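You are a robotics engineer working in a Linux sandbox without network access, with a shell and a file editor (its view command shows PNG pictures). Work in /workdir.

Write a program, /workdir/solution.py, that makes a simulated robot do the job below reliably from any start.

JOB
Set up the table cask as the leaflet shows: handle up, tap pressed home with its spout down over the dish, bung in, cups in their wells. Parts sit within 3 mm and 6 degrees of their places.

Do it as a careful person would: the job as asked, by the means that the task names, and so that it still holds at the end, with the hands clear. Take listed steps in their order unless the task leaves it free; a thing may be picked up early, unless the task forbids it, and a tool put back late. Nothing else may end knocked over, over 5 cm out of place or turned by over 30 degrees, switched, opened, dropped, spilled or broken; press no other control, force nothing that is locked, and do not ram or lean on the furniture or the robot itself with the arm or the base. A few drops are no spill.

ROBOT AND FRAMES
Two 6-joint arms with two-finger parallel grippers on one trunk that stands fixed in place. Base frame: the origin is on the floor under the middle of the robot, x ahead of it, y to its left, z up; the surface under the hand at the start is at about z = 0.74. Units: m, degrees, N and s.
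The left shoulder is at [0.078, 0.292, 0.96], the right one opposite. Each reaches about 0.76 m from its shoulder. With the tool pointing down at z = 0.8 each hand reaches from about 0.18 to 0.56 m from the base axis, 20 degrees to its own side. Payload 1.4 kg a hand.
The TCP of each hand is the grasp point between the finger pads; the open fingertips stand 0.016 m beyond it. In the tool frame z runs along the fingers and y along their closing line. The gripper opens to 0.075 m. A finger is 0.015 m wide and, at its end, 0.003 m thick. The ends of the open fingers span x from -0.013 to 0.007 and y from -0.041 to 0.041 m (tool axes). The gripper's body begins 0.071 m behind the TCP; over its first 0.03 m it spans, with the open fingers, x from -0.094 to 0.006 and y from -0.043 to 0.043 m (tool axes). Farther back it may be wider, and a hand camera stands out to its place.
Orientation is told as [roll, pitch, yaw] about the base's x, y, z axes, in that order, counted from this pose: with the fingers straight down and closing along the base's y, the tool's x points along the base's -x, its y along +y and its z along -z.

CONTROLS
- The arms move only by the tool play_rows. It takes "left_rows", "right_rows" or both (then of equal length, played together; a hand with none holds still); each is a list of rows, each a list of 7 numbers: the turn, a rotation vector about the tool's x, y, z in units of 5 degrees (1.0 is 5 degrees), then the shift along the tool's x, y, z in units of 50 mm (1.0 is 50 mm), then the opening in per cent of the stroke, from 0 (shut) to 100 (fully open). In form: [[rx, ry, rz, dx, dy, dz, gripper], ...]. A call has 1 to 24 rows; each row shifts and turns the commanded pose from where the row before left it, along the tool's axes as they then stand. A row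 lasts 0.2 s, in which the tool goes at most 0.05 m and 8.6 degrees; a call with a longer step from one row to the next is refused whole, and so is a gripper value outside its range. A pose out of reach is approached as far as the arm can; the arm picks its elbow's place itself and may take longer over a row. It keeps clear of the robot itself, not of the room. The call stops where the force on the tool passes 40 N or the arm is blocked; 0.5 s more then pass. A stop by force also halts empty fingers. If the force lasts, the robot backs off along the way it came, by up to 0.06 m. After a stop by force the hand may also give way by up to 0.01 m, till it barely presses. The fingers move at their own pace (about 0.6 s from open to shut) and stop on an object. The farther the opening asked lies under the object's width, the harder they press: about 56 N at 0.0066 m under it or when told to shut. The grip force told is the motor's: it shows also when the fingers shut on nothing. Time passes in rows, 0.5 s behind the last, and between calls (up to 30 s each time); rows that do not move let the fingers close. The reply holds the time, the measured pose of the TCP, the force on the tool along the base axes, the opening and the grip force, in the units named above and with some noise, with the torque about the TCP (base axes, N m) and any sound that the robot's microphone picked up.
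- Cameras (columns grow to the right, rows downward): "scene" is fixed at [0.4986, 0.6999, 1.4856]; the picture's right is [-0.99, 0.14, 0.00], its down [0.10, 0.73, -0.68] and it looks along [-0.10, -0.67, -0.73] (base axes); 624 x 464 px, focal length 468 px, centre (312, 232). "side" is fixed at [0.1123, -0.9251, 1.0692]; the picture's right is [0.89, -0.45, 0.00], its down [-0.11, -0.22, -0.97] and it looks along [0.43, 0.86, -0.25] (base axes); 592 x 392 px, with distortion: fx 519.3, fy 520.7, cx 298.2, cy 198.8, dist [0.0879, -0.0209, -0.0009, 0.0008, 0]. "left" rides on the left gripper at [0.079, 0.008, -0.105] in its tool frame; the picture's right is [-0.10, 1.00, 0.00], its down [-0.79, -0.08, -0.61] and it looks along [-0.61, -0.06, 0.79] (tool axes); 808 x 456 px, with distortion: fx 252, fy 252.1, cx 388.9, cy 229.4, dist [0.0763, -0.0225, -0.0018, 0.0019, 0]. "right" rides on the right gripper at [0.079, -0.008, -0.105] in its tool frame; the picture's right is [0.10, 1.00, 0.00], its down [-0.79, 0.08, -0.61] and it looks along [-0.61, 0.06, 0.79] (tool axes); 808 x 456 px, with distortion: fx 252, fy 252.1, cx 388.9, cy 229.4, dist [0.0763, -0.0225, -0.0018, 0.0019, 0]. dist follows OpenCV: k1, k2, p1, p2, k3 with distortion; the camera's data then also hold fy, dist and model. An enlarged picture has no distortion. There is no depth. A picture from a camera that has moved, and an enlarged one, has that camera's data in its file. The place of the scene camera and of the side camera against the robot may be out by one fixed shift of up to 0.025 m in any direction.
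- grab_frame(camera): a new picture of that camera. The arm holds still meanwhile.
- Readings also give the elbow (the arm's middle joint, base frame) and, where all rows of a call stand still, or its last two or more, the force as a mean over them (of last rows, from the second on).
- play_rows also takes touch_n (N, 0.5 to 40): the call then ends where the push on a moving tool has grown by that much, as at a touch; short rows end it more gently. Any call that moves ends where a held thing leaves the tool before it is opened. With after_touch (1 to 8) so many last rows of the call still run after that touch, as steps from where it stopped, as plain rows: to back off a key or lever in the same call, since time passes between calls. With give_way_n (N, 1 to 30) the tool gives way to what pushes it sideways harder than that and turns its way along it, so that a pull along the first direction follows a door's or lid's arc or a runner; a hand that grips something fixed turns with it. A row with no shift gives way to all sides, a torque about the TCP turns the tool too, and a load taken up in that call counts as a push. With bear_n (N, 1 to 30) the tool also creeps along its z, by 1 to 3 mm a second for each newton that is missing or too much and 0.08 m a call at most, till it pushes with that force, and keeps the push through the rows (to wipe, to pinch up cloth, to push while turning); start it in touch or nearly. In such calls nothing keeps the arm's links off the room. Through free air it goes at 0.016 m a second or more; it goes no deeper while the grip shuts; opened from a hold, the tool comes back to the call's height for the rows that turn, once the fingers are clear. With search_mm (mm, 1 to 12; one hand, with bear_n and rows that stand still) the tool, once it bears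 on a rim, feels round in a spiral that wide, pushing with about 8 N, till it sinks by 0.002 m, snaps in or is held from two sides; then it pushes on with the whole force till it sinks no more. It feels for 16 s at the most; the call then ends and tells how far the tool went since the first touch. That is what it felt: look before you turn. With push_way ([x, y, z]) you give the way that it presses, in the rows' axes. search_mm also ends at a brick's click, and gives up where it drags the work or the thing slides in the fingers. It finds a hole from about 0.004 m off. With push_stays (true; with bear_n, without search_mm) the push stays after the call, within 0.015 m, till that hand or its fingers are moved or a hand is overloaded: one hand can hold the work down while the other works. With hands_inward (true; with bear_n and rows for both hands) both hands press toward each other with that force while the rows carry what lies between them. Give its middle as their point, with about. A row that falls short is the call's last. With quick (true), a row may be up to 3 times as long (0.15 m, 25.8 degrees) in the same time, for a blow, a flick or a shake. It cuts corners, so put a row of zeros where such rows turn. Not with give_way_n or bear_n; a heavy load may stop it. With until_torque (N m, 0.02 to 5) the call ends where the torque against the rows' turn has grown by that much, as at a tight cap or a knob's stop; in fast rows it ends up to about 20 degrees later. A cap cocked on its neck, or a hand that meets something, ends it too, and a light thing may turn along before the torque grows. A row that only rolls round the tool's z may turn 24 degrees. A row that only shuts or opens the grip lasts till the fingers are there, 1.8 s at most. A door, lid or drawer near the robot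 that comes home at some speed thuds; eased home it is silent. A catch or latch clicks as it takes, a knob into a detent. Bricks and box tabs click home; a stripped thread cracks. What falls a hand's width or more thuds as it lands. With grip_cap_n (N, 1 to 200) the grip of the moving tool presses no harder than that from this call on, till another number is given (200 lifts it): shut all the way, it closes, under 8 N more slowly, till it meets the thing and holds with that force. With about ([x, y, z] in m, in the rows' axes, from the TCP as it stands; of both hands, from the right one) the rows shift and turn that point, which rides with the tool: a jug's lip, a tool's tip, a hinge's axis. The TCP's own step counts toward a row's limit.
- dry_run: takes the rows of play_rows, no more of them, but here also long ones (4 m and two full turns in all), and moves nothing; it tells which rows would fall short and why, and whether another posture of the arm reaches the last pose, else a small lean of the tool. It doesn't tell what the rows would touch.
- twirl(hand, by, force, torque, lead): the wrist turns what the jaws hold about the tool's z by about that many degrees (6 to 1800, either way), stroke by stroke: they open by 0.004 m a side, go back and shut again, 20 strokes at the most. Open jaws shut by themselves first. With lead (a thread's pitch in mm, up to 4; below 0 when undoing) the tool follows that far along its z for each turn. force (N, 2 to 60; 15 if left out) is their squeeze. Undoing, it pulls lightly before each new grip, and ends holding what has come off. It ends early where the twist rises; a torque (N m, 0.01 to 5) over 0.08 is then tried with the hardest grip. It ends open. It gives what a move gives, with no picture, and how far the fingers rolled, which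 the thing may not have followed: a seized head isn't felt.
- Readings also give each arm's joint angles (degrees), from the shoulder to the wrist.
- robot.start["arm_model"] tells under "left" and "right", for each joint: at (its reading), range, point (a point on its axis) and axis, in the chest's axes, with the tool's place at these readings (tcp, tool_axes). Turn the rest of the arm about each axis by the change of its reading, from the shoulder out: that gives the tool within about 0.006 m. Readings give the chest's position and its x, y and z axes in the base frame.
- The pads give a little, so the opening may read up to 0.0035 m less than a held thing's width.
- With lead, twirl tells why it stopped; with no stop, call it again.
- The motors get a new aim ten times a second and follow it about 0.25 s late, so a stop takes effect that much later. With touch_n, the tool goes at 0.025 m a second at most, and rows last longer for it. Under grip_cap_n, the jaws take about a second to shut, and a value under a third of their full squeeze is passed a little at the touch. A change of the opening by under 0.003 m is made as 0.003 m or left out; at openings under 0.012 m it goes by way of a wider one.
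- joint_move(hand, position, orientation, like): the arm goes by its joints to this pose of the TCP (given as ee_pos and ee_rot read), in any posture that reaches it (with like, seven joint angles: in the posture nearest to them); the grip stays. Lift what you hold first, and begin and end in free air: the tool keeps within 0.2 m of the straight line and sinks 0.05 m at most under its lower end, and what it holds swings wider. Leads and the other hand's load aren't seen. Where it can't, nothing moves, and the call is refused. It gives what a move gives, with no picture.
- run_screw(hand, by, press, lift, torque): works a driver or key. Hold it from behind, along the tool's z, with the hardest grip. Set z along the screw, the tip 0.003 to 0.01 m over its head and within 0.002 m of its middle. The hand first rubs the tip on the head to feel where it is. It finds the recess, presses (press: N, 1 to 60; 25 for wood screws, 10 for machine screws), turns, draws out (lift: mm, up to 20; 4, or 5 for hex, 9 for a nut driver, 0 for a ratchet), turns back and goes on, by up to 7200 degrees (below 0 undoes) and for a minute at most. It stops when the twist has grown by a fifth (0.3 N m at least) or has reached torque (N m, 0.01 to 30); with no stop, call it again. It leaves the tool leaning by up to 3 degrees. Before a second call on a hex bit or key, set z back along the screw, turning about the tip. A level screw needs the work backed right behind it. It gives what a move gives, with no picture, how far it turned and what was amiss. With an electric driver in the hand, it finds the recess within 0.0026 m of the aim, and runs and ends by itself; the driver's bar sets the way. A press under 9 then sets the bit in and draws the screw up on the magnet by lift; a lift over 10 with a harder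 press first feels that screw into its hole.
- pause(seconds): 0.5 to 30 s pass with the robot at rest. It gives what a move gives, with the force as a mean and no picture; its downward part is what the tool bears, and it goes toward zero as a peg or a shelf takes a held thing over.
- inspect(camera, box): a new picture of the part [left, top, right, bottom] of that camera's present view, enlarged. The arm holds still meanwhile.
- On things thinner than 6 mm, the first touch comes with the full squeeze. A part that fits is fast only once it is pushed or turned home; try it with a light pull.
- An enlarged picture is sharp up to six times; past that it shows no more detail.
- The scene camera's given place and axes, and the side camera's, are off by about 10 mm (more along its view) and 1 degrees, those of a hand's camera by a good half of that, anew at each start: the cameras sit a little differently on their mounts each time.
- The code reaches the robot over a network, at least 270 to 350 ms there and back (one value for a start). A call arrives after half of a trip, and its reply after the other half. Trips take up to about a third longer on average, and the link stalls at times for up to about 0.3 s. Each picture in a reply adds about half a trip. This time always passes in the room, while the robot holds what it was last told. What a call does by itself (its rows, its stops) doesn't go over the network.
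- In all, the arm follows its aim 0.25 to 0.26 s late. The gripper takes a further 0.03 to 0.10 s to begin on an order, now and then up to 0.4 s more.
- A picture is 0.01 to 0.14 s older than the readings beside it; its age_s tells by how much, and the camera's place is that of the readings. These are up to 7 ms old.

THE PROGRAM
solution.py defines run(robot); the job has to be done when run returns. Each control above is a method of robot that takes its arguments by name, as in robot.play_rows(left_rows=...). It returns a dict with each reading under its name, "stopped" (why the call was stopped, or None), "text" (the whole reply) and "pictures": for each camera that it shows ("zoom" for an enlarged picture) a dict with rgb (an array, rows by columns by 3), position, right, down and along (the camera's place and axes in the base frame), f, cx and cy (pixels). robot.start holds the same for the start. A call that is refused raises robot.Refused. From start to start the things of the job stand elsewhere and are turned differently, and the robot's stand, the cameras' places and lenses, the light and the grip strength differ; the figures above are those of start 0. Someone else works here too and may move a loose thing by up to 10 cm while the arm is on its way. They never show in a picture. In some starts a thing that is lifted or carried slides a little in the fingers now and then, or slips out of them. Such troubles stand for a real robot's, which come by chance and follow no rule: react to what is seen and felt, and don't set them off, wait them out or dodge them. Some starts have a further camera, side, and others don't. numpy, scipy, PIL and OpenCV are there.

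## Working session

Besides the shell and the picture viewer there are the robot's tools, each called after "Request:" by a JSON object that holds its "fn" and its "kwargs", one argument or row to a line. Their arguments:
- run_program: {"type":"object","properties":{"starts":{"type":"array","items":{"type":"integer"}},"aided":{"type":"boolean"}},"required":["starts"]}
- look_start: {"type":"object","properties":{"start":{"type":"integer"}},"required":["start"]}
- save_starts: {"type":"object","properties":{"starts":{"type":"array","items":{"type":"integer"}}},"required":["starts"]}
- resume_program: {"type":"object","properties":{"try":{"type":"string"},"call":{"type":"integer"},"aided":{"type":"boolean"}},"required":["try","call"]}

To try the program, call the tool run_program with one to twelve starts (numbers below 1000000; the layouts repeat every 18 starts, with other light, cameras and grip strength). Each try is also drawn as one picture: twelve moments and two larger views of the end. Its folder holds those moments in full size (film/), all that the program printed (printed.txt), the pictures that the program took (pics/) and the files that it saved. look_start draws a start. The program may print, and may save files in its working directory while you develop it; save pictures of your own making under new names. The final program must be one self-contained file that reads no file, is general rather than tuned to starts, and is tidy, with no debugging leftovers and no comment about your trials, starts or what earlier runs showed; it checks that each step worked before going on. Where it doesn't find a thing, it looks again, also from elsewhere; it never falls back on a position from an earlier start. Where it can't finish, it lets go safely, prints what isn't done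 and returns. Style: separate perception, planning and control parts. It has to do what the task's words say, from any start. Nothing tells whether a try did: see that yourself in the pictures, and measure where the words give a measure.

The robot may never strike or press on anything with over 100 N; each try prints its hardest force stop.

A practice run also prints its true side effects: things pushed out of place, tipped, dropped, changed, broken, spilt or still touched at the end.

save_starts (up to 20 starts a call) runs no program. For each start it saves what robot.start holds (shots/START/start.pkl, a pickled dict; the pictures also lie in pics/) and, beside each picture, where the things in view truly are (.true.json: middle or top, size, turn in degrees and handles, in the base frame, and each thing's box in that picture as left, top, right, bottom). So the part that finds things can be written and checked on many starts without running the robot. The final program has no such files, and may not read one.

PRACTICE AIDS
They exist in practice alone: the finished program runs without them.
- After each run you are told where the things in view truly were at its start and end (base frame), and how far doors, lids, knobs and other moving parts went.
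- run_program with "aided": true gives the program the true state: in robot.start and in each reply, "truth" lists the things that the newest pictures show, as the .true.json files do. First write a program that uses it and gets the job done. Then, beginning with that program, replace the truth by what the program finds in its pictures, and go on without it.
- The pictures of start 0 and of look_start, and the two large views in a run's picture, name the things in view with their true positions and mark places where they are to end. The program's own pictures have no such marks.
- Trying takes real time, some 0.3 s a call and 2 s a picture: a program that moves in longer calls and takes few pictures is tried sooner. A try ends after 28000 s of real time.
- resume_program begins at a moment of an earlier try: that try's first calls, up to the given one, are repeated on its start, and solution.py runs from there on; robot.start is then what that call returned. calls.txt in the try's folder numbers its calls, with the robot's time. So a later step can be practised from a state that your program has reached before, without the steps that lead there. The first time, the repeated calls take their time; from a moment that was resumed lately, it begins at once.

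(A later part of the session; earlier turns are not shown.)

```bash
cd /workdir && ls -la . src dev
```

```text
.:
total 48
drwxr-xr-x  8 agent agent 4096 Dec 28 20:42 .
drwxr-xr-x 22 root  root  4096 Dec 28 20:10 ..
drwxr-xr-x  2 agent agent 4096 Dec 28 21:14 dev
-rw-r--r--  1 agent agent  670 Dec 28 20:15 mont.py
drwxr-xr-x  2 agent agent 4096 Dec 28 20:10 pics
drwxr-xr-x 17 agent agent 4096 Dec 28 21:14 runs
drwxr-xr-x 20 agent agent 4096 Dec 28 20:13 shots
-rw-r--r--  1 agent agent 4658 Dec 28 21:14 solution.py
drwxr-xr-x  2 agent agent 4096 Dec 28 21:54 src
drwxr-xr-x  3 agent agent 4096 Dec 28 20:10 start0

dev:
total 72
drwxr-xr-x 2 agent agent 4096 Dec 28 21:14 .
drwxr-xr-x 8 agent agent 4096 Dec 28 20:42 ..
-rw-r--r-- 1 agent agent 4067 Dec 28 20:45 bundle.py
-rw-r--r-- 1 agent agent 4007 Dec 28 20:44 calib.py
-rw-r--r-- 1 agent agent  902 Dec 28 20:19 e1.py
-rw-r--r-- 1 agent agent 1051 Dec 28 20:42 e2.py
-rw-r--r-- 1 agent agent 1320 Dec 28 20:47 e3.py
-rw-r--r-- 1 agent agent 2896 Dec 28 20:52 e4.py
-rw-r--r-- 1 agent agent 1595 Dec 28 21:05 e5.py
-rw-r--r-- 1 agent agent 1316 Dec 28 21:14 e6.py
-rw-r--r-- 1 agent agent 3545 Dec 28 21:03 fingerfit.py
-rw-r--r-- 1 agent agent 3342 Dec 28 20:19 kin0.py
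-rw-r--r-- 1 agent agent 1694 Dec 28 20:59 kinfit0.py
-rw-r--r-- 1 agent agent 3956 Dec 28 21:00 kinfit1.py
-rw-r--r-- 1 agent agent  374 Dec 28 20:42 load.py
-rw-r--r-- 1 agent agent 2371 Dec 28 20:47 par.json
-rw-r--r-- 1 agent agent 1836 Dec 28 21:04 roomfit.py
-rw-r--r-- 1 agent agent 3249 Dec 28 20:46 shapes_p.py

src:
total 72
drwxr-xr-x 2 agent agent  4096 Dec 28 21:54 .
drwxr-xr-x 8 agent agent  4096 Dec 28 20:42 ..
-rw-r--r-- 1 agent agent  3219 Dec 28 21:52 00_head.py
-rw-r--r-- 1 agent agent  6467 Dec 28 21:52 05_mesh.py
-rw-r--r-- 1 agent agent  6243 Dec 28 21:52 10_shapes.py
-rw-r--r-- 1 agent agent  5800 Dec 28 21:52 20_robot.py
-rw-r--r-- 1 agent agent 12089 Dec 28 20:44 30_edges.py
-rw-r--r-- 1 agent agent 12445 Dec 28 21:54 40_world.py
-rw-r--r-- 1 agent agent  4531 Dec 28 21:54 45_eyes.py
```

```bash
cd /workdir && cat src/00_head.py src/05_mesh.py src/10_shapes.py
```

```text
"""Set up the table cask as its leaflet shows: saddles, dish, cask, tap, bung, cups.

Parts of this file: geometry, the robot's model, perception, planning, control, the job.
Poses are 4 x 4 matrices; lengths are in metres and angles in radians.
"""
import itertools

import cv2
import numpy as np
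from scipy.spatial import ConvexHull
from scipy.spatial.transform import Rotation

DEG = np.pi / 180
MM = 0.001
TABLE_Z = 0.74
X, Y, Z = np.eye(3)


# ======================================================================================
# Geometry
# ======================================================================================

def unit(v):
    v = np.asarray(v, float)
    return v / np.maximum(np.linalg.norm(v, axis=-1, keepdims=True), 1e-12)


def norm(v):
    return np.linalg.norm(v, axis=-1)


def turn(vector):
    """Rotation matrix of a rotation vector, or a stack of them."""
    vector = np.array(vector, float)
    return Rotation.from_rotvec(vector.reshape(-1, 3)).as_matrix().reshape(vector.shape + (3,))


def turn_vector(R):
    return Rotation.from_matrix(np.reshape(R, (-1, 3, 3))).as_rotvec().reshape(R.shape[:-1])


def pose(R=np.eye(3), p=(0, 0, 0)):
    T = np.zeros(np.broadcast_shapes(np.shape(R)[:-2], np.shape(p)[:-1]) + (4, 4))
    T[..., :3, :3], T[..., :3, 3], T[..., 3, 3] = R, p, 1
    return T


def shift(*p):
    return pose(p=p[0] if len(p) == 1 else p)


def spin(axis, angle):
    return pose(turn(np.multiply.outer(angle, axis)))


def inverse(T):
    out = np.zeros_like(T)
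    out[..., :3, :3] = np.swapaxes(T[..., :3, :3], -1, -2)
    out[..., :3, 3] = -np.einsum('...ij,...j->...i', out[..., :3, :3], T[..., :3, 3])
    out[..., 3, 3] = 1
    return out


def apply(T, points):
    """Points moved by a pose; a stack of poses gives a stack of copies."""
    origin = T[:3, 3] if T.ndim == 2 else T[..., None, :3, 3]
    return np.asarray(points) @ np.swapaxes(T[..., :3, :3], -1, -2) + origin


def twist_pose(twist):
    """Pose of a small motion [shift, turn]."""
    return pose(turn(twist[3:]), twist[:3])


def pose_twist(T):
    return np.concatenate([T[..., :3, 3], turn_vector(T[..., :3, :3])], -1)


def adjoint(T):
    """Turns a small motion in the frame T into the same motion in the frame that T is given in."""
    R = T[:3, :3]
    return np.block([[R, np.cross(T[:3, 3], R.T).T], [np.zeros((3, 3)), R]])


def spread(shifts, turns):
    """Covariance of a small motion from its standard deviations in millimetres and degrees."""
    return np.diag(np.r_[np.ones(3) * shifts * MM, np.ones(3) * turns * DEG] ** 2)


def frame(z, y, origin=(0, 0, 0)):
    """Pose with this z axis, whose y axis is as near to y as can be."""
    z = unit(z)
    x = unit(np.cross(y, z))
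    return pose(np.stack(np.broadcast_arrays(x, np.cross(z, x), z), -1), origin)


def swing(a, b):
    """The least rotation that takes direction a to direction b."""
    axis = np.cross(a, b)
    if norm(axis) < 1e-9:
        axis = np.cross(a, X if abs(unit(a)[0]) < 0.9 else Y)
    return turn(unit(axis) * angle_between(a, b))


def yaw_of(T):
    return np.arctan2(T[1, 0], T[0, 0])


def angle_between(a, b):
    return np.arccos(np.clip(np.sum(unit(a) * unit(b), -1), -1, 1))


class Mesh:
    """A surface as triangles, which hide things, and lines, which may show as edges.

    Each line has the normals of its two faces. A crease shows whenever one of them faces the
    camera, any other line only where it is on the outline.
    """

    def __init__(self, triangles, ends, normals, crease):
        self.triangles = np.asarray(triangles, float).reshape(-1, 3, 3)
        self.ends = np.asarray(ends, float).reshape(-1, 2, 3)
        self.normals = np.asarray(normals, float).reshape(-1, 2, 3)
        self.crease = np.asarray(crease, bool).ravel()

    def __add__(self, other):
        return Mesh(*(np.concatenate([a, b]) for a, b in zip(self.arrays(), other.arrays())))

    def arrays(self):
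        return self.triangles, self.ends, self.normals, self.crease

    def moved(self, T):
        return Mesh(apply(T, self.triangles), apply(T, self.ends),
                    self.normals @ T[:3, :3].T, self.crease)

    def blank(self):
        """The same surface without lines."""
        return Mesh(self.triangles, [], [], [])


def lathe(profile, sides=32, creases=(), round_=True):
    """Solid turned about z. The profile (radius, height) runs from the bottom to the top."""
    r, z = np.array(profile, float).T * MM
    if round_:
        r = r / (1 - (np.pi / sides) ** 2 / 3)
    a = np.arange(sides) * 2 * np.pi / sides
    mid = a + np.pi / sides
    ring = np.stack([np.outer(r, np.cos(a)), np.outer(r, np.sin(a)), np.outer(z, np.ones(sides))], -1)
    after = np.roll(ring, -1, 1)
    dr, dz = np.diff(r), np.diff(z)
    face = unit(np.stack([np.outer(dz, np.cos(mid)), np.outer(dz, np.sin(mid)),
                          np.outer(-dr * np.cos(np.pi / sides), np.ones(sides))], -1))
    triangles = [np.stack([ring[:-1], after[:-1], after[1:]], 2)[r[:-1] > 0],
                 np.stack([ring[:-1], after[1:], ring[1:]], 2)[r[1:] > 0]]
    ends = [np.stack([ring[1:-1], after[1:-1]], 2), np.stack([ring[:-1], ring[1:]], 2)]
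    normals = [np.stack([face[:-1], face[1:]], 2), np.stack([face, np.roll(face, 1, 1)], 2)]
    crease = np.repeat(np.isin(np.arange(1, len(r) - 1), creases), sides)
    return Mesh(np.concatenate(triangles), np.concatenate(ends), np.concatenate(normals),
                np.r_[crease, np.zeros(face[..., 0].size)])


def rod(start, end, radius, sides=20, creases=(1, 2)):
    """Cylinder between two points; all in millimetres."""
    way = np.subtract(end, start)
    body = lathe([(0, 0), (radius, 0), (radius, norm(way)), (0, norm(way))], sides, creases)
    return body.moved(pose(swing(Z, way), np.array(start) * MM))


def plate(outline, front, back, hub=None):
    """Plate with an anticlockwise outline (x, z) from y = front to y = back, in millimetres.

    The whole outline has to be in sight of the point hub.
    """
    xz = np.array(outline, float) * MM
    hub = xz.mean(0) if hub is None else np.array(hub) * MM
    a, b = (np.c_[xz[:, 0], np.full(len(xz), y * MM), xz[:, 1]] for y in (front, back))
    a2, b2 = np.roll(a, -1, 0), np.roll(b, -1, 0)
    hub_a, hub_b = (np.tile([hub[0], y * MM, hub[1]], (len(xz), 1)) for y in (front, back))
    side = unit(np.cross(Y, a2 - a))
    flat = np.tile(Y, (len(xz), 1))
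    triangles = [(hub_a, a, a2), (hub_b, b2, b), (a, b, b2), (a, b2, a2)]
    ends = [(a, a2), (b, b2), (a, b)]
    normals = [(side, -flat), (side, flat), (side, np.roll(side, 1, 0))]
    crease = np.r_[np.ones(2 * len(xz)), angle_between(*normals[2]) > 25 * DEG]
    return Mesh(*(np.concatenate([np.stack(x, 1) for x in group])
                  for group in (triangles, ends, normals)), crease)


def box(low, high):
    (x0, y0, z0), (x1, y1, z1) = low, high
    return plate([(x0, z0), (x1, z0), (x1, z1), (x0, z1)], y0, y1)


def mark(outline, height):
    """Closed line (x, y) on a level face, such as the rim of a well; in millimetres."""
    a = np.c_[np.array(outline, float), np.full(len(outline), height)] * MM
    return Mesh([], np.stack([a, np.roll(a, -1, 0)], 1), np.tile(Z, (len(a), 2, 1)), np.ones(len(a)))


def circle(x, y, radius, sides=32):
    a = np.arange(sides) * 2 * np.pi / sides
    return np.c_[np.cos(a), np.sin(a)] * radius / (1 - (np.pi / sides) ** 2 / 3) + [x, y]


def rectangle(x, y, length, width):
    return np.array([(-1, -1), (1, -1), (1, 1), (-1, 1)]) * [length / 2, width / 2] + [x, y]


def loft(sections):
    """Solid through level, anticlockwise sections of equal corner count, from the bottom up."""
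    ring = np.array(sections, float) * MM
    after = np.roll(ring, -1, 1)
    face = unit(np.cross(after[1:] - ring[:-1], ring[1:] - after[:-1]))
    low, high = (np.broadcast_to(r.mean(0), r.shape) for r in (ring[0], ring[-1]))
    triangles = [(ring[:-1], after[:-1], after[1:]), (ring[:-1], after[1:], ring[1:]),
                 (low, after[0], ring[0]), (high, ring[-1], after[-1])]
    ends = [(ring[:-1], ring[1:]), (ring[-1], after[-1])]
    normals = [(face, np.roll(face, 1, 1)), (face[-1], np.broadcast_to(Z, face[-1].shape))]
    triangles, ends, normals = (np.concatenate([np.stack(x, -2).reshape(-1, len(x), 3) for x in group])
                                for group in (triangles, ends, normals))
    return Mesh(triangles, ends, normals, np.zeros(len(ends)))


BEVELS = unit([v for v in itertools.product((-1, 0, 1), repeat=3) if any(v)])


class Solid:
    """Convex piece around some corners, kept as planes for quick distances."""

    def __init__(self, corners):
        corners = np.reshape(corners, (-1, 3))
        faces = ConvexHull(corners).equations[:, :3]
        self.normals = unit(np.unique(np.round(np.r_[faces, BEVELS], 2), axis=0))
        self.offsets = (corners @ self.normals.T).max(0)
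        self.low, self.high = corners.min(0), corners.max(0)

    def distance(self, points):
        return (points @ self.normals.T - self.offsets).max(-1)


def surface_points(mesh, cell):
    """About one point in each cell of a grid that the mesh passes through, extremes preferred."""
    points = []
    for corners in mesh.triangles:
        steps = np.linspace(0, 1, 2 + int(2 * norm(corners - np.roll(corners, 1, 0)).max() / cell))
        a, b = (g.ravel() for g in np.meshgrid(steps, steps))
        points.append(np.c_[a, (1 - a) * b, (1 - a) * (1 - b)] @ corners)
    points = np.concatenate(points)
    points = points[np.argsort(-norm(points - (points.min(0) + points.max(0)) / 2))]
    return points[np.unique(np.floor(points / cell), axis=0, return_index=True)[1]]


# ======================================================================================
# The kit: shapes of its parts (in millimetres) and where the leaflet puts them
# ======================================================================================

class Kind:
    """What all things of one kind have in common.

    pieces are meshes whose hulls make up the solid. rests are the poses in which the thing can
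    lie on a level face at height zero. copies is how many turns about its z leave it the same.
    """

    def __init__(self, name, mesh, pieces=None, rests=(np.eye(4),), copies=1, mass=0.0):
        self.name, self.mesh, self.rests, self.mass = name, mesh, rests, mass
        self.solids = [Solid(piece.triangles) for piece in pieces or [mesh]]
        self.round = copies > 2
        self.same = spin(Z, np.arange(copies) * 2 * np.pi / copies)
        corners = mesh.triangles.reshape(-1, 3)
        self.middle = (corners.min(0) + corners.max(0)) / 2
        self.radius = norm(corners - self.middle).max()
        self.points = surface_points(mesh, np.clip(self.radius / 4, 6 * MM, 18 * MM))


def lying(mesh, up):
    """The rest of a mesh on that face of its hull whose inner normal is nearest to up."""
    faces = ConvexHull(mesh.triangles.reshape(-1, 3)).equations
    face = faces[np.argmin(faces[:, :3] @ unit(up))]
    return shift(0, 0, -face[3]) @ pose(swing(-face[:3], Z))


PLINTH_TOP = 24
WELL_DEPTH = 10
CUP_WELLS = [(98, 50), (-98, 50), (98, -40), (-98, -40)]
DISH_WELL = (0, -73)
SLOTS = [(0, 77), (0, -7)]
RACK_TOP = 17
RACK_SLOTS = [(0, 30), (0, -30)]
BLOCK_TOP = 20
BLOCK_HOLES = [(-30, 0, 5.8), (30, 0, 6.7)]


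def plinth_kind():
    body = box((-130, -110, 0), (130, 110, PLINTH_TOP))
    rims = [circle(*well, 18.85) for well in CUP_WELLS] + [circle(*DISH_WELL, 24.9)]
    rims += [rectangle(*slot, 70.3, 12.4) for slot in SLOTS]
    return Kind('plinth', sum((mark(rim, PLINTH_TOP) for rim in rims), body))


def block_kind():
    body = box((-60, -30, 0), (60, 30, BLOCK_TOP))
    return Kind('tap block', sum((mark(circle(*hole), BLOCK_TOP) for hole in BLOCK_HOLES), body))


def saddle_kind():
    """The origin is in the middle of the shoulders; the tenon points down."""
    def both_sides(half):
        return half + [(-x, z) for x, z in half[::-1]]

    horn = [(44, 29.8), (54, 73.7), (44, 73.7), (14, 43.8)]
    foot = [(50, 0), (50, 11.7), (44, 29.8)]
    mesh = plate(both_sides([(35, -10), (35, 0)] + foot + horn[1:]), -5.8, 5.8, hub=(0, 5))
    pieces = [both_sides(foot + horn[-1:]), horn, both_sides(horn)[4:], both_sides([(35, -10), (35, 0)])]
    return Kind('saddle', mesh, [plate(piece, -6, 6) for piece in pieces],
                [lying(mesh, Y), lying(mesh, Z)], copies=2, mass=0.04)


def cask_kind():
    """The origin is in the middle of the blind head; z points to the tap, y to the handle."""
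    low = [(43.9, 0), (44.7, 1.75), (46.9, 14), (49.9, 32), (51.7, 50), (52.4, 58)]
    staves = low + [(51.85, 70)] + [(r, 140 - z) for r, z in low[::-1]]
    body = lathe([(0, 2), (38, 2), (38, 0)] + staves + [(38, 140), (38, 138), (0, 138)], 20,
                 (2, 4, 5, 7, 8, 10, 11, 13, 14, 16), round_=False)
    tap_boss = rod((0, -20, 137), (0, -20, 152), 12, 24, (2,)) + mark(circle(0, -20, 5.8, 20), 152)
    bung_boss = rod((0, 0, 40), (0, 0, 63), 12, 24, (2,)) + mark(circle(0, 0, 6.4, 20), 63)
    handle = [rod((0, 82, 70), (0, 82, 114), 7.8)]
    handle += [rod((0, 40, z), (0, 77, z), 2.75, 12, ()) for z in (62, 122)]
    handle += [rod((0, 77, z), (0, 82, end), 2.75, 8, ()).blank() for z, end in ((62, 70), (122, 114))]
    pieces = [body, tap_boss, bung_boss.moved(shift(0, 0, 32 * MM) @ spin(X, -90 * DEG))] + handle
    mesh = sum(pieces[1:], body)
    rests = [np.eye(4)] + [shift(0, 0, 52 * MM) @ pose(swing(up, Z)) for up in (Y, X - Y / 3, -X - Y / 3)]
    return Kind('cask', mesh, pieces, rests, mass=0.3)


def tap_kind():
    """The origin is at the shoulder; z points to the front, y to the key."""
    key = plate([(11.8, 27), (11.8, 29), (10.6, 30.1), (-10.6, 30.1), (-11.8, 29), (-11.8, 27),
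                 (-10.6, 25.8), (10.6, 25.8)], 14.3, 22.7)
    key.crease[:] = False
    barrel = lathe([(0, -11), (3.95, -11), (5.46, -9.5), (5.46, 0), (8.95, 0), (8.95, 38), (7, 40), (0, 40)],
                   24, (1, 3, 4, 6))
    rest = [rod((0, 0, 28), (0, -24, 28), 4, 16), rod((0, 0, 28), (0, 15.3, 28), 3.5, 16), key]
    mesh = sum(rest, barrel)
    pieces = [rod((0, 0, -11), (0, 0, 0), 5.5, 12), rod((0, 0, 0), (0, 0, 40), 9, 12)] + rest
    sides = [shift(0, 0, 9 * MM) @ pose(swing((x, 0.2, 0), Z)) for x in (0.98, -0.98)]
    return Kind('tap', mesh, pieces, sides + [lying(mesh, -Z)], mass=0.06)


def turned_kind(name, profile, creases, side, mass):
    mesh = lathe(profile, 32, creases)
    ups = [Z, -Z] + ([side] if side is not None else [])
    return Kind(name, mesh, [lathe(profile, 16)], [lying(mesh, up) for up in ups], copies=24, mass=mass)


def leaflet_kind():
    """The origin is in the middle of the sheet's foot; the sheet leans back towards x."""
    sheet = box((0, -205, 0), (3, 205, 325)).moved(spin(Y, 32 * DEG))
    return Kind('leaflet', sheet, [sheet + box((0, -205, 0), (190, 205, 3))])


PLINTH = plinth_kind()
RACK = Kind('saddle rack', box((-60, -55, 0), (60, 55, RACK_TOP)), copies=2)
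BLOCK = block_kind()
LEAFLET = leaflet_kind()
SADDLE = saddle_kind()
CASK = cask_kind()
TAP = tap_kind()
DISH = turned_kind('dish', [(0, 0), (24, 0), (24, 22), (20.8, 22), (20.8, 3), (0, 3)], (1, 2, 3), X, 0.03)
CUP = turned_kind('cup', [(0, 0), (17.1, 0), (18.15, 17), (20.2, 33), (22, 46), (18.9, 46), (15, 4), (0, 4)],
                  (1, 4, 5), (1, 0, 0.1), 0.03)
BUNG = turned_kind('bung', [(0, 0), (4.85, 0), (6.25, 1.4), (6.25, 11), (11, 11), (11, 27), (9, 29), (0, 29)],
                   (1, 3, 4, 5, 6), X, 0.01)


def at(*millimetres):
    return shift(np.array(millimetres) * MM)


SADDLE_SEATS = [at(*slot, PLINTH_TOP) for slot in SLOTS]
DISH_SEAT = at(*DISH_WELL, PLINTH_TOP - WELL_DEPTH)
CUP_SEATS = [at(*well, PLINTH_TOP - WELL_DEPTH) for well in CUP_WELLS]
CASK_SEAT = at(0, 105, PLINTH_TOP + 100) @ spin(X, 90 * DEG)
TAP_SEAT = at(0, -20, 152)
BUNG_SEAT = at(0, 52, 32) @ spin(X, -90 * DEG)
```

```bash
cd /workdir && cat src/20_robot.py src/30_edges.py
```

```text
# ======================================================================================
# The robot's model
# ======================================================================================

JOINT_AXES = np.array([Z, Y, Y, Y, X, Z])
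JOINT_STEPS = np.array([(0, 0, 0), (20, 0, 0), (0, 0, 264), (-60, 0, 245), (0, 0, 74), (0, 0, 0)]) * MM
TOOL_STEP = at(44, 0, 166.3)
JOINT_LOW = np.array([-140, -86, 24, -87, -87, -117]) * DEG
JOINT_HIGH = np.array([140, 116, 173, 87, 87, 117]) * DEG
LINK_MASSES = [(1, 1.24, (0, 0, 0.13)), (2, 0.85, (-0.054, 0, 0.12)), (3, 0.46, (0, 0, 0.054)),
               (4, 0.35, (0.03, 0, 0)), (5, 0.6, (0, 0, 0.07))]
GRAVITY = -9.81 * Z
STROKE = 75 * MM
FINGERTIP = 15 * MM


def link_frames(q):
    """Frames of the six links and of the tool, from the arm's base; q may be a stack."""
    frames = [np.eye(4)]
    for axis, step, angle in zip(JOINT_AXES, JOINT_STEPS, np.moveaxis(q, -1, 0)):
        frames.append(frames[-1] @ pose(turn(np.multiply.outer(angle, axis)), step))
    return np.stack(frames[1:] + [frames[-1] @ TOOL_STEP], -3)


def joint_angles(tool):
    """Joint angles, elbow up, for a tool pose from the arm's base; NaN where it is too far."""
    R = tool[..., :3, :3]
    wrist = tool[..., :3, 3] - R @ TOOL_STEP[:3, 3]
    heading = np.arctan2(wrist[..., 1], wrist[..., 0])
    M = turn(np.multiply.outer(-heading, Z)) @ R
    pitch = np.arctan2(M[..., 0, 2], M[..., 2, 2]) % (2 * np.pi)
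    upper, fore, short = norm(JOINT_STEPS[2:5])
    out = norm(wrist[..., :2]) - JOINT_STEPS[1, 0] - short * np.sin(pitch)
    up = wrist[..., 2] - short * np.cos(pitch)
    cosine = (out ** 2 + up ** 2 - upper ** 2 - fore ** 2) / (2 * upper * fore)
    bend = np.arccos(np.where(abs(cosine) <= 1, cosine, np.nan))
    shoulder = np.arctan2(out, up) - np.arctan2(fore * np.sin(bend), upper + fore * np.cos(bend))
    elbow = bend + np.arctan2(-JOINT_STEPS[3, 0], JOINT_STEPS[3, 2])
    return np.stack([heading, shoulder, elbow, pitch - shoulder - elbow,
                     -np.arcsin(np.clip(M[..., 1, 2], -1, 1)), np.arctan2(M[..., 1, 0], M[..., 1, 1])], -1)


def jacobian(frames, point):
    """Shift of a point of the hand and turn of the hand for each joint, in the frames' axes."""
    axes = np.einsum('...jab,jb->...ja', frames[..., :6, :3, :3], JOINT_AXES)
    levers = np.asarray(point)[..., None, :] - frames[..., :6, :3, 3]
    return np.swapaxes(np.concatenate([np.cross(axes, levers), axes], -1), -1, -2)


def joint_torques(frames, point, force):
    """Torques that a force on a point of the hand puts on the joints."""
    return np.einsum('...ij,...i->...j', jacobian(frames, point)[..., :3, :], force)


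def own_weight(frames):
    torques = 0
    for link, mass, centre in LINK_MASSES:
        point = frames[..., link, :3, :3] @ centre + frames[..., link, :3, 3]
        torques = torques + joint_torques(frames, point, mass * GRAVITY) * (np.arange(6) <= link)
    return torques


def sag(torques):
    """How far the links hang beyond their motors' readings under these torques."""
    return (torques * [0, 0.04, 0, 0.32, 0.24, 0] + np.tanh(torques / 0.1) * [0, 0, 0, 0.1, 0.17, 0]) * DEG


# A finger's sections in the tool's frame: z, its x range, its y range beyond half the opening.
FINGER = np.array([(-66, -94, 7, 4, 24), (-58, -94, 7, 4, 24), (-51.7, -75, 6.7, 3.3, 23.8),
                   (-43.3, -56.5, 6.5, 2.8, 20.7), (-12, -29.3, 6.5, 0.8, 7.5),
                   (5, -14, 6.3, 0, 4.5), (14.9, -4.2, 6.4, 0, 2.7)])
CARRIAGE = box((-94, -48, -87), (7, 48, -58)).blank()


def finger_mesh(opening, sections=FINGER):
    """Both fingers, with a crease along the inner edge that faces the hand's camera."""
    half = opening / 2 / MM
    meshes = []
    for side, crease in ((1, 1), (-1, 2)):
        rings = []
        for z, x0, x1, inner, outer in sections:
            y0, y1 = sorted([side * (half + inner), side * (half + outer)])
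            rings.append([(x0, y0, z), (x1, y0, z), (x1, y1, z), (x0, y1, z)])
        meshes.append(loft(rings))
        meshes[-1].crease[crease:-4:4] = True
    return meshes[0] + meshes[1]


def finger_points():
    """Points on the faces of the finger on the +y side of a shut hand."""
    points = []
    for z in (15, 9, 2, -5, -12, -22, -32, -43, -52, -64):
        x0, x1, inner, outer = (np.interp(z, FINGER[:, 0], column) for column in FINGER.T[1:])
        count = 2 + int((x1 - x0) / (8 + (15 - z) / 4))
        points += [(x, y, z) for x in np.linspace(x0, x1, count) for y in (inner, outer)]
    return np.array(points) * MM


FINGER_POINTS = finger_points()

# Balls (x, y, z, radius) that cover the arm, for each of its frames.
ARM_BALLS = {
    1: [(0, 0, -50, 50)] + [(0, 0, z, 48 if z in (0, 264) else 38) for z in range(0, 265, 44)],
    2: [(-35, 0, 20, 42)] + [(-60, 0, z, 36) for z in range(45, 246, 40)],
    3: [(0, 0, 0, 44), (-57, 0, 74, 40), (-30, 0, 45, 36), (25, 0, 55, 28)],
    4: [(0, 0, 0, 38), (0, 0, 30, 35)],
    6: [(-44, 0, -105, 35), (-88, 0, -100, 22), (88, 0, -117, 26)]
       + [(x, 0, -118, 11) for x in (0, 20, 40, 60)]
       + [(x, y, -75, 15) for x in (-84, -58, -30, -4) for y in (-37, -13, 13, 37)],
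}
BALL_RADII = np.array([ball[3] for balls in ARM_BALLS.values() for ball in balls]) * MM
BALL_LINKS = np.array([link for link, balls in ARM_BALLS.items() for _ in balls])
TRUNK = Kind('trunk', box((-90, -450, 790), (170, 450, 856)),
             [box((-90, -450, 790), (170, 450, 856)), rod((0, 0, 800), (0, 0, 1700), 45, 12)])


def ball_centres(frames):
    return np.concatenate([apply(frames[..., link, :, :], np.array(balls)[:, :3] * MM)
                           for link, balls in ARM_BALLS.items()], -2)


def both_fingers(opening):
    one = FINGER_POINTS + opening / 2 * Y
    return np.r_[one, one * [1, -1, 1]]


# ======================================================================================
# Perception: fitting a mesh to the edges in one picture
# ======================================================================================

EDGE_NOISE = 0.12
EDGE_CLEAR = 0.25
EDGE_WAYS = 8


class Picture:
    """An undistorted picture with its lens data; points are in the camera's frame."""

    def __init__(self, data):
        self.rgb = data['rgb']
        self.f = float(data['f'])
        self.centre = np.array([data['cx'], data['cy']]) - 0.5
        self.size = np.array(self.rgb.shape[1::-1])
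        self.told = pose(np.c_[data['right'], data['down'], data['along']], data['position'])
        self.levels = {}
        self.gaps = None

    def project(self, points):
        return points[..., :2] / np.maximum(points[..., 2:], 1e-4) * self.f + self.centre

    def ray(self, pixels):
        xy = (np.asarray(pixels, float) - self.centre) / self.f
        return np.concatenate([xy, np.ones_like(xy[..., :1])], -1)

    def holds(self, pixels, margin=0):
        return np.all((pixels >= margin) & (pixels <= self.size - 1 - margin), -1)

    def smooth(self, sigma):
        """Blurred picture on a scale that gives edges in the shade their due weight."""
        if sigma not in self.levels:
            blurred = cv2.GaussianBlur(self.rgb.astype(np.float32), (0, 0), sigma)
            self.levels[sigma] = 2 * np.sqrt(blurred + 12)
        return self.levels[sigma]

    def edge_gaps(self):
        """Distance of each pixel from a faint and from a clear edge, for each edge direction."""
        if self.gaps is None:
            image = self.smooth(1.2)
            gx, gy = (cv2.Sobel(image, cv2.CV_32F, k, 1 - k, scale=1 / 8) for k in (1, 0))
            xx, yy, xy = (gx * gx).sum(-1), (gy * gy).sum(-1), (gx * gy).sum(-1)
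            way = 0.5 * np.arctan2(2 * xy, xx - yy)
            strength = np.sqrt(np.hypot(xx - yy, 2 * xy))
            dx, dy = ((strength * trig(way) * 1000).astype(np.int16) for trig in (np.cos, np.sin))
            thin = cv2.Canny(dx, dy, 150, 300, L2gradient=True) > 0
            self.gaps = np.empty((EDGE_WAYS, *thin.shape, 2), np.float32)
            for k in range(EDGE_WAYS):
                fits = thin & (np.cos(2 * (way - k * np.pi / EDGE_WAYS)) > np.cos(2 * 22 * DEG))
                for level, edges in enumerate((fits, fits & (strength > 0.6))):
                    self.gaps[k, ..., level] = cv2.distanceTransform(
                        (~edges).astype(np.uint8), cv2.DIST_L2, 3)
        return self.gaps


def lookup(image, pixels):
    flat = np.asarray(pixels, np.float32).reshape(len(pixels), -1, 2)
    values = cv2.remap(image, flat, None, cv2.INTER_LINEAR, borderMode=cv2.BORDER_REPLICATE)
    return values.reshape(pixels.shape[:-1] + image.shape[2:])


class Screen:
    """What stands before a camera: triangles and balls, in the camera's frame."""

    def __init__(self, triangles=(), balls=()):
        triangles = np.reshape(triangles, (-1, 3, 3))
        a, b, c = triangles[:, 0], triangles[:, 1], triangles[:, 2]
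        cones = np.stack([np.cross(b, c), np.cross(c, a), np.cross(a, b)], 1)
        volume = np.sum(cones[:, 0] * a, -1)
        facing = volume < -1e-14
        self.cones = (cones[facing] / volume[facing, None, None]).astype(np.float32)
        self.balls = np.reshape(balls, (-1, 4))

    def hides(self, points):
        hidden = np.zeros(len(points), bool)
        if not len(points):
            return hidden
        distance = norm(points)
        if len(self.cones):
            near = (points * (1 - 0.7 * MM / distance)[:, None]).astype(np.float32)
            a, b, c = (self.cones[:, k] @ near.T for k in range(3))
            hidden |= np.any((np.minimum(np.minimum(a, b), c) > 0) & (a + b + c > 1), 0)
        if len(self.balls):
            along = self.balls[:, :3] @ (points / distance[:, None]).T
            aside = np.sum(self.balls[:, :3] ** 2, -1)[:, None] - along ** 2
            hidden |= np.any((aside < self.balls[:, 3:] ** 2) & (along > 0) & (along < distance), 0)
        return hidden


class Outline:
    """Evenly spread points on those edges of a mesh that a camera sees.

    T is the mesh's pose in the camera's frame. slope tells how each point's pixel moves with a
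    small motion [shift, turn] of the mesh in its own frame.
    """

    def __init__(self, mesh, T, picture, screen=None, count=260):
        ends = apply(T, mesh.ends)
        facing = np.einsum('eij,ej->ei', mesh.normals @ T[:3, :3].T, ends.mean(1)) < 0
        shows = np.where(mesh.crease, facing.any(1), facing[:, 0] != facing[:, 1])
        lines = np.flatnonzero(shows & (ends[..., 2].min(1) > 0.02))
        pixels = picture.project(ends[lines])
        way = pixels[:, 1] - pixels[:, 0]
        total = np.r_[0, np.cumsum(norm(way))]
        own = Screen(apply(T, mesh.triangles))
        spacing = max(total[-1] / count, 1.5)
        for again in (True, False):
            at = np.arange(spacing / 2, total[-1], spacing)
            k = np.searchsorted(total, at) - 1
            part = (at - total[k]) / (total[k + 1] - total[k])
            points = ends[lines[k], 0] + (ends[lines[k], 1] - ends[lines[k], 0]) * part[:, None]
            keep = ~own.hides(points)
            unhidden = max(keep.sum(), 1)
            keep &= picture.holds(picture.project(points), 3)
            if screen is not None:
                keep[keep] = ~screen.hides(points[keep])
            if not again or keep.sum() > count / 2 or spacing < 2:
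                break
            spacing = max(1.5, spacing * max(keep.sum() / count, 0.2))
        self.share = keep.sum() / unhidden
        self.length = keep.sum() * spacing
        self.line, self.part = lines[k[keep]], part[keep]
        self.rim = facing[self.line, 0] != facing[self.line, 1]
        self.points = points[keep]
        self.local = apply(inverse(T), self.points)
        self.pixels = picture.project(self.points)
        self.along = unit(way[k[keep]])
        self.across = self.along[:, ::-1] * [1, -1]
        depth = self.points[:, 2, None, None]
        lens = np.concatenate([np.broadcast_to(np.eye(2), (len(depth), 2, 2)),
                               -self.points[:, :2, None] / depth], 2) * picture.f / depth
        moved = lens @ T[:3, :3]
        self.slope = np.concatenate([moved, np.cross(self.local[:, None], moved)], 2)
        self.slope_across = np.einsum('ni,nij->nj', self.across, self.slope)

    def __len__(self):
        return len(self.points)


def edge_peaks(picture, outline, reach, keep=4):
    """Offsets and strengths of the clearest edges across each outline point."""
    steps = np.arange(-reach - 2, reach + 3)
    grid = (outline.pixels[:, None, None] + steps[:, None, None] * outline.across[:, None, None]
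            + np.array([-2, 0, 2])[:, None] * outline.along[:, None, None])
    values = lookup(picture.smooth(0.9), grid)
    profile = values.mean(2)
    across = norm(profile[:, 2:] - profile[:, :-2]) / 2
    along = norm(values[:, 1:-1, 2] - values[:, 1:-1, 0]) / 4
    left, mid, right = across[:, :-2], across[:, 1:-1], across[:, 2:]
    peak = (mid >= left) & (mid > right) & (mid > 1.5 * along[:, 1:-1])
    offset = steps[2:-2] + 0.5 * (right - left) / np.maximum(2 * mid - left - right, 1e-6)
    strength = np.where(peak, np.clip(mid - EDGE_NOISE, 0, None), 0)
    strength = strength / (strength + EDGE_CLEAR)
    best = np.argsort(-strength * np.exp(-0.5 * (steps[2:-2] / (reach + 1)) ** 2), 1)[:, :keep]
    return (np.where(np.take_along_axis(peak, best, 1), np.take_along_axis(offset, best, 1), 0),
            np.take_along_axis(strength, best, 1))


def root_of(cov):
    values, vectors = np.linalg.eigh(cov)
    return vectors * np.sqrt(np.clip(values, 0, None))


def rough_motions(picture, outline, cov, rng):
    """The few motions, likely under cov, that best lay the outline on the picture's edges."""
    root = root_of(cov)
    pick = np.unique(np.linspace(0, len(outline) - 1, 90).astype(int))
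    slope = outline.slope[pick] @ root
    sway, axes = np.linalg.eigh(np.einsum('nki,nkj->ij', slope, slope) / len(pick))
    sway = np.sqrt(np.clip(sway, 1e-9, None))
    if sway[-1] < 1.2:
        return [np.zeros(6)]
    slope = (slope @ axes).reshape(-1, 6).T.astype(np.float32)
    across = outline.across[pick]
    way = np.round(np.arctan2(across[:, 1], across[:, 0]) * EDGE_WAYS / np.pi).astype(int) % EDGE_WAYS
    gaps = picture.edge_gaps()

    def scores(draws, slack):
        pixels = outline.pixels[pick] + (draws.astype(np.float32) @ slope).reshape(len(draws), -1, 2)
        inside = picture.holds(pixels)
        u, v = np.moveaxis(np.round(pixels * inside[..., None]).astype(int), -1, 0)
        near = np.clip(1 - gaps[way, v, u] / slack, 0, 1).mean(-1)
        return np.where(inside, near, 0.15).mean(1) - 0.004 * np.sum(draws ** 2, 1)

    slack = max(3.0, min(0.5 * sway[-1], 0.12 * norm(outline.pixels.std(0))), 0.12 * sway[-1])
    draws = rng.normal(size=(5000, 6)) * np.where(sway > slack / 3, 1.4, 0)
    draws[0] = 0
    while True:
        order = np.argsort(-scores(draws, slack))[:600]
        seeds = []
        for draw in draws[order]:
            if not seeds or norm((np.array(seeds) - draw) * sway).min() > slack:
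                seeds.append(draw)
                if len(seeds) == 16:
                    break
        if slack <= 3:
            return [root @ axes @ seed for seed in seeds[:3]]
        spread = np.minimum(0.5 * slack / sway, 0.6)
        draws = np.concatenate([seeds, np.repeat(seeds, 120, 0)
                                + rng.normal(size=(120 * len(seeds), 6)) * spread])
        slack = max(3.0, slack * 0.6)


class Fit:
    """A mesh's pose in a camera's frame, drawn from a guess on to the picture's edges.

    match is the share of the outline that lies on edges. weight and pull are what the edges alone
    say about a further small motion d: weight @ d = pull.
    """

    def __init__(self, mesh, picture, guess, cov, screen, motion):
        self.T = guess @ twist_pose(motion)
        self.match = self.merit = 0
        stiffness = np.linalg.inv(cov + np.diag([1e-10] * 3 + [1e-8] * 3))
        for reach, widths in ((8, (4, 3, 2, 1.5)), (5, (2, 1.5, 1)), (3, (1.2, 1))):
            self.outline = outline = Outline(mesh, self.T, picture, screen)
            if len(outline) < 12:
                return
            offset, strength = edge_peaks(picture, outline, reach)
            J = outline.slope_across
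            noise = np.hypot(0.45, 0.1 * MM * picture.f / np.median(outline.points[:, 2]))
            trust = min(1, min(40, outline.length / 12) / len(outline)) / noise ** 2
            away = pose_twist(inverse(guess) @ self.T)
            step = np.zeros(6)
            for width in widths:
                miss = offset - (J @ step)[:, None]
                odds = strength * np.exp(-0.5 * (miss / (width * max(1, noise))) ** 2)
                k = np.arange(len(J)), odds.argmax(1)
                w = odds[k] / (odds[k] + 0.2) * trust
                self.weight = (J.T * w) @ J
                self.pull = (J.T * w) @ offset[k]
                step = np.linalg.solve(self.weight + stiffness, self.pull - stiffness @ away)
            self.T = self.T @ twist_pose(step)
            self.pull = self.pull - self.weight @ step
        self.support = odds[k]
        self.miss = offset[k] - J @ step
        self.match = float(np.mean(odds[k] > 0.15))
        self.surprise = float((away + step) @ stiffness @ (away + step))
        self.merit = float(odds[k].mean()) - 0.004 * self.surprise


def fit_mesh(mesh, picture, guess, cov, screen, rng):
    """The best Fit near the guess, or None where too little of the mesh is in sight."""
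    outline = Outline(mesh, guess, picture, screen)
    if len(outline) < 12:
        return None
    fits = [Fit(mesh, picture, guess, cov, screen, motion)
            for motion in rough_motions(picture, outline, cov, rng)]
    return max((fit for fit in fits if fit.match), key=lambda fit: fit.merit, default=None)
```

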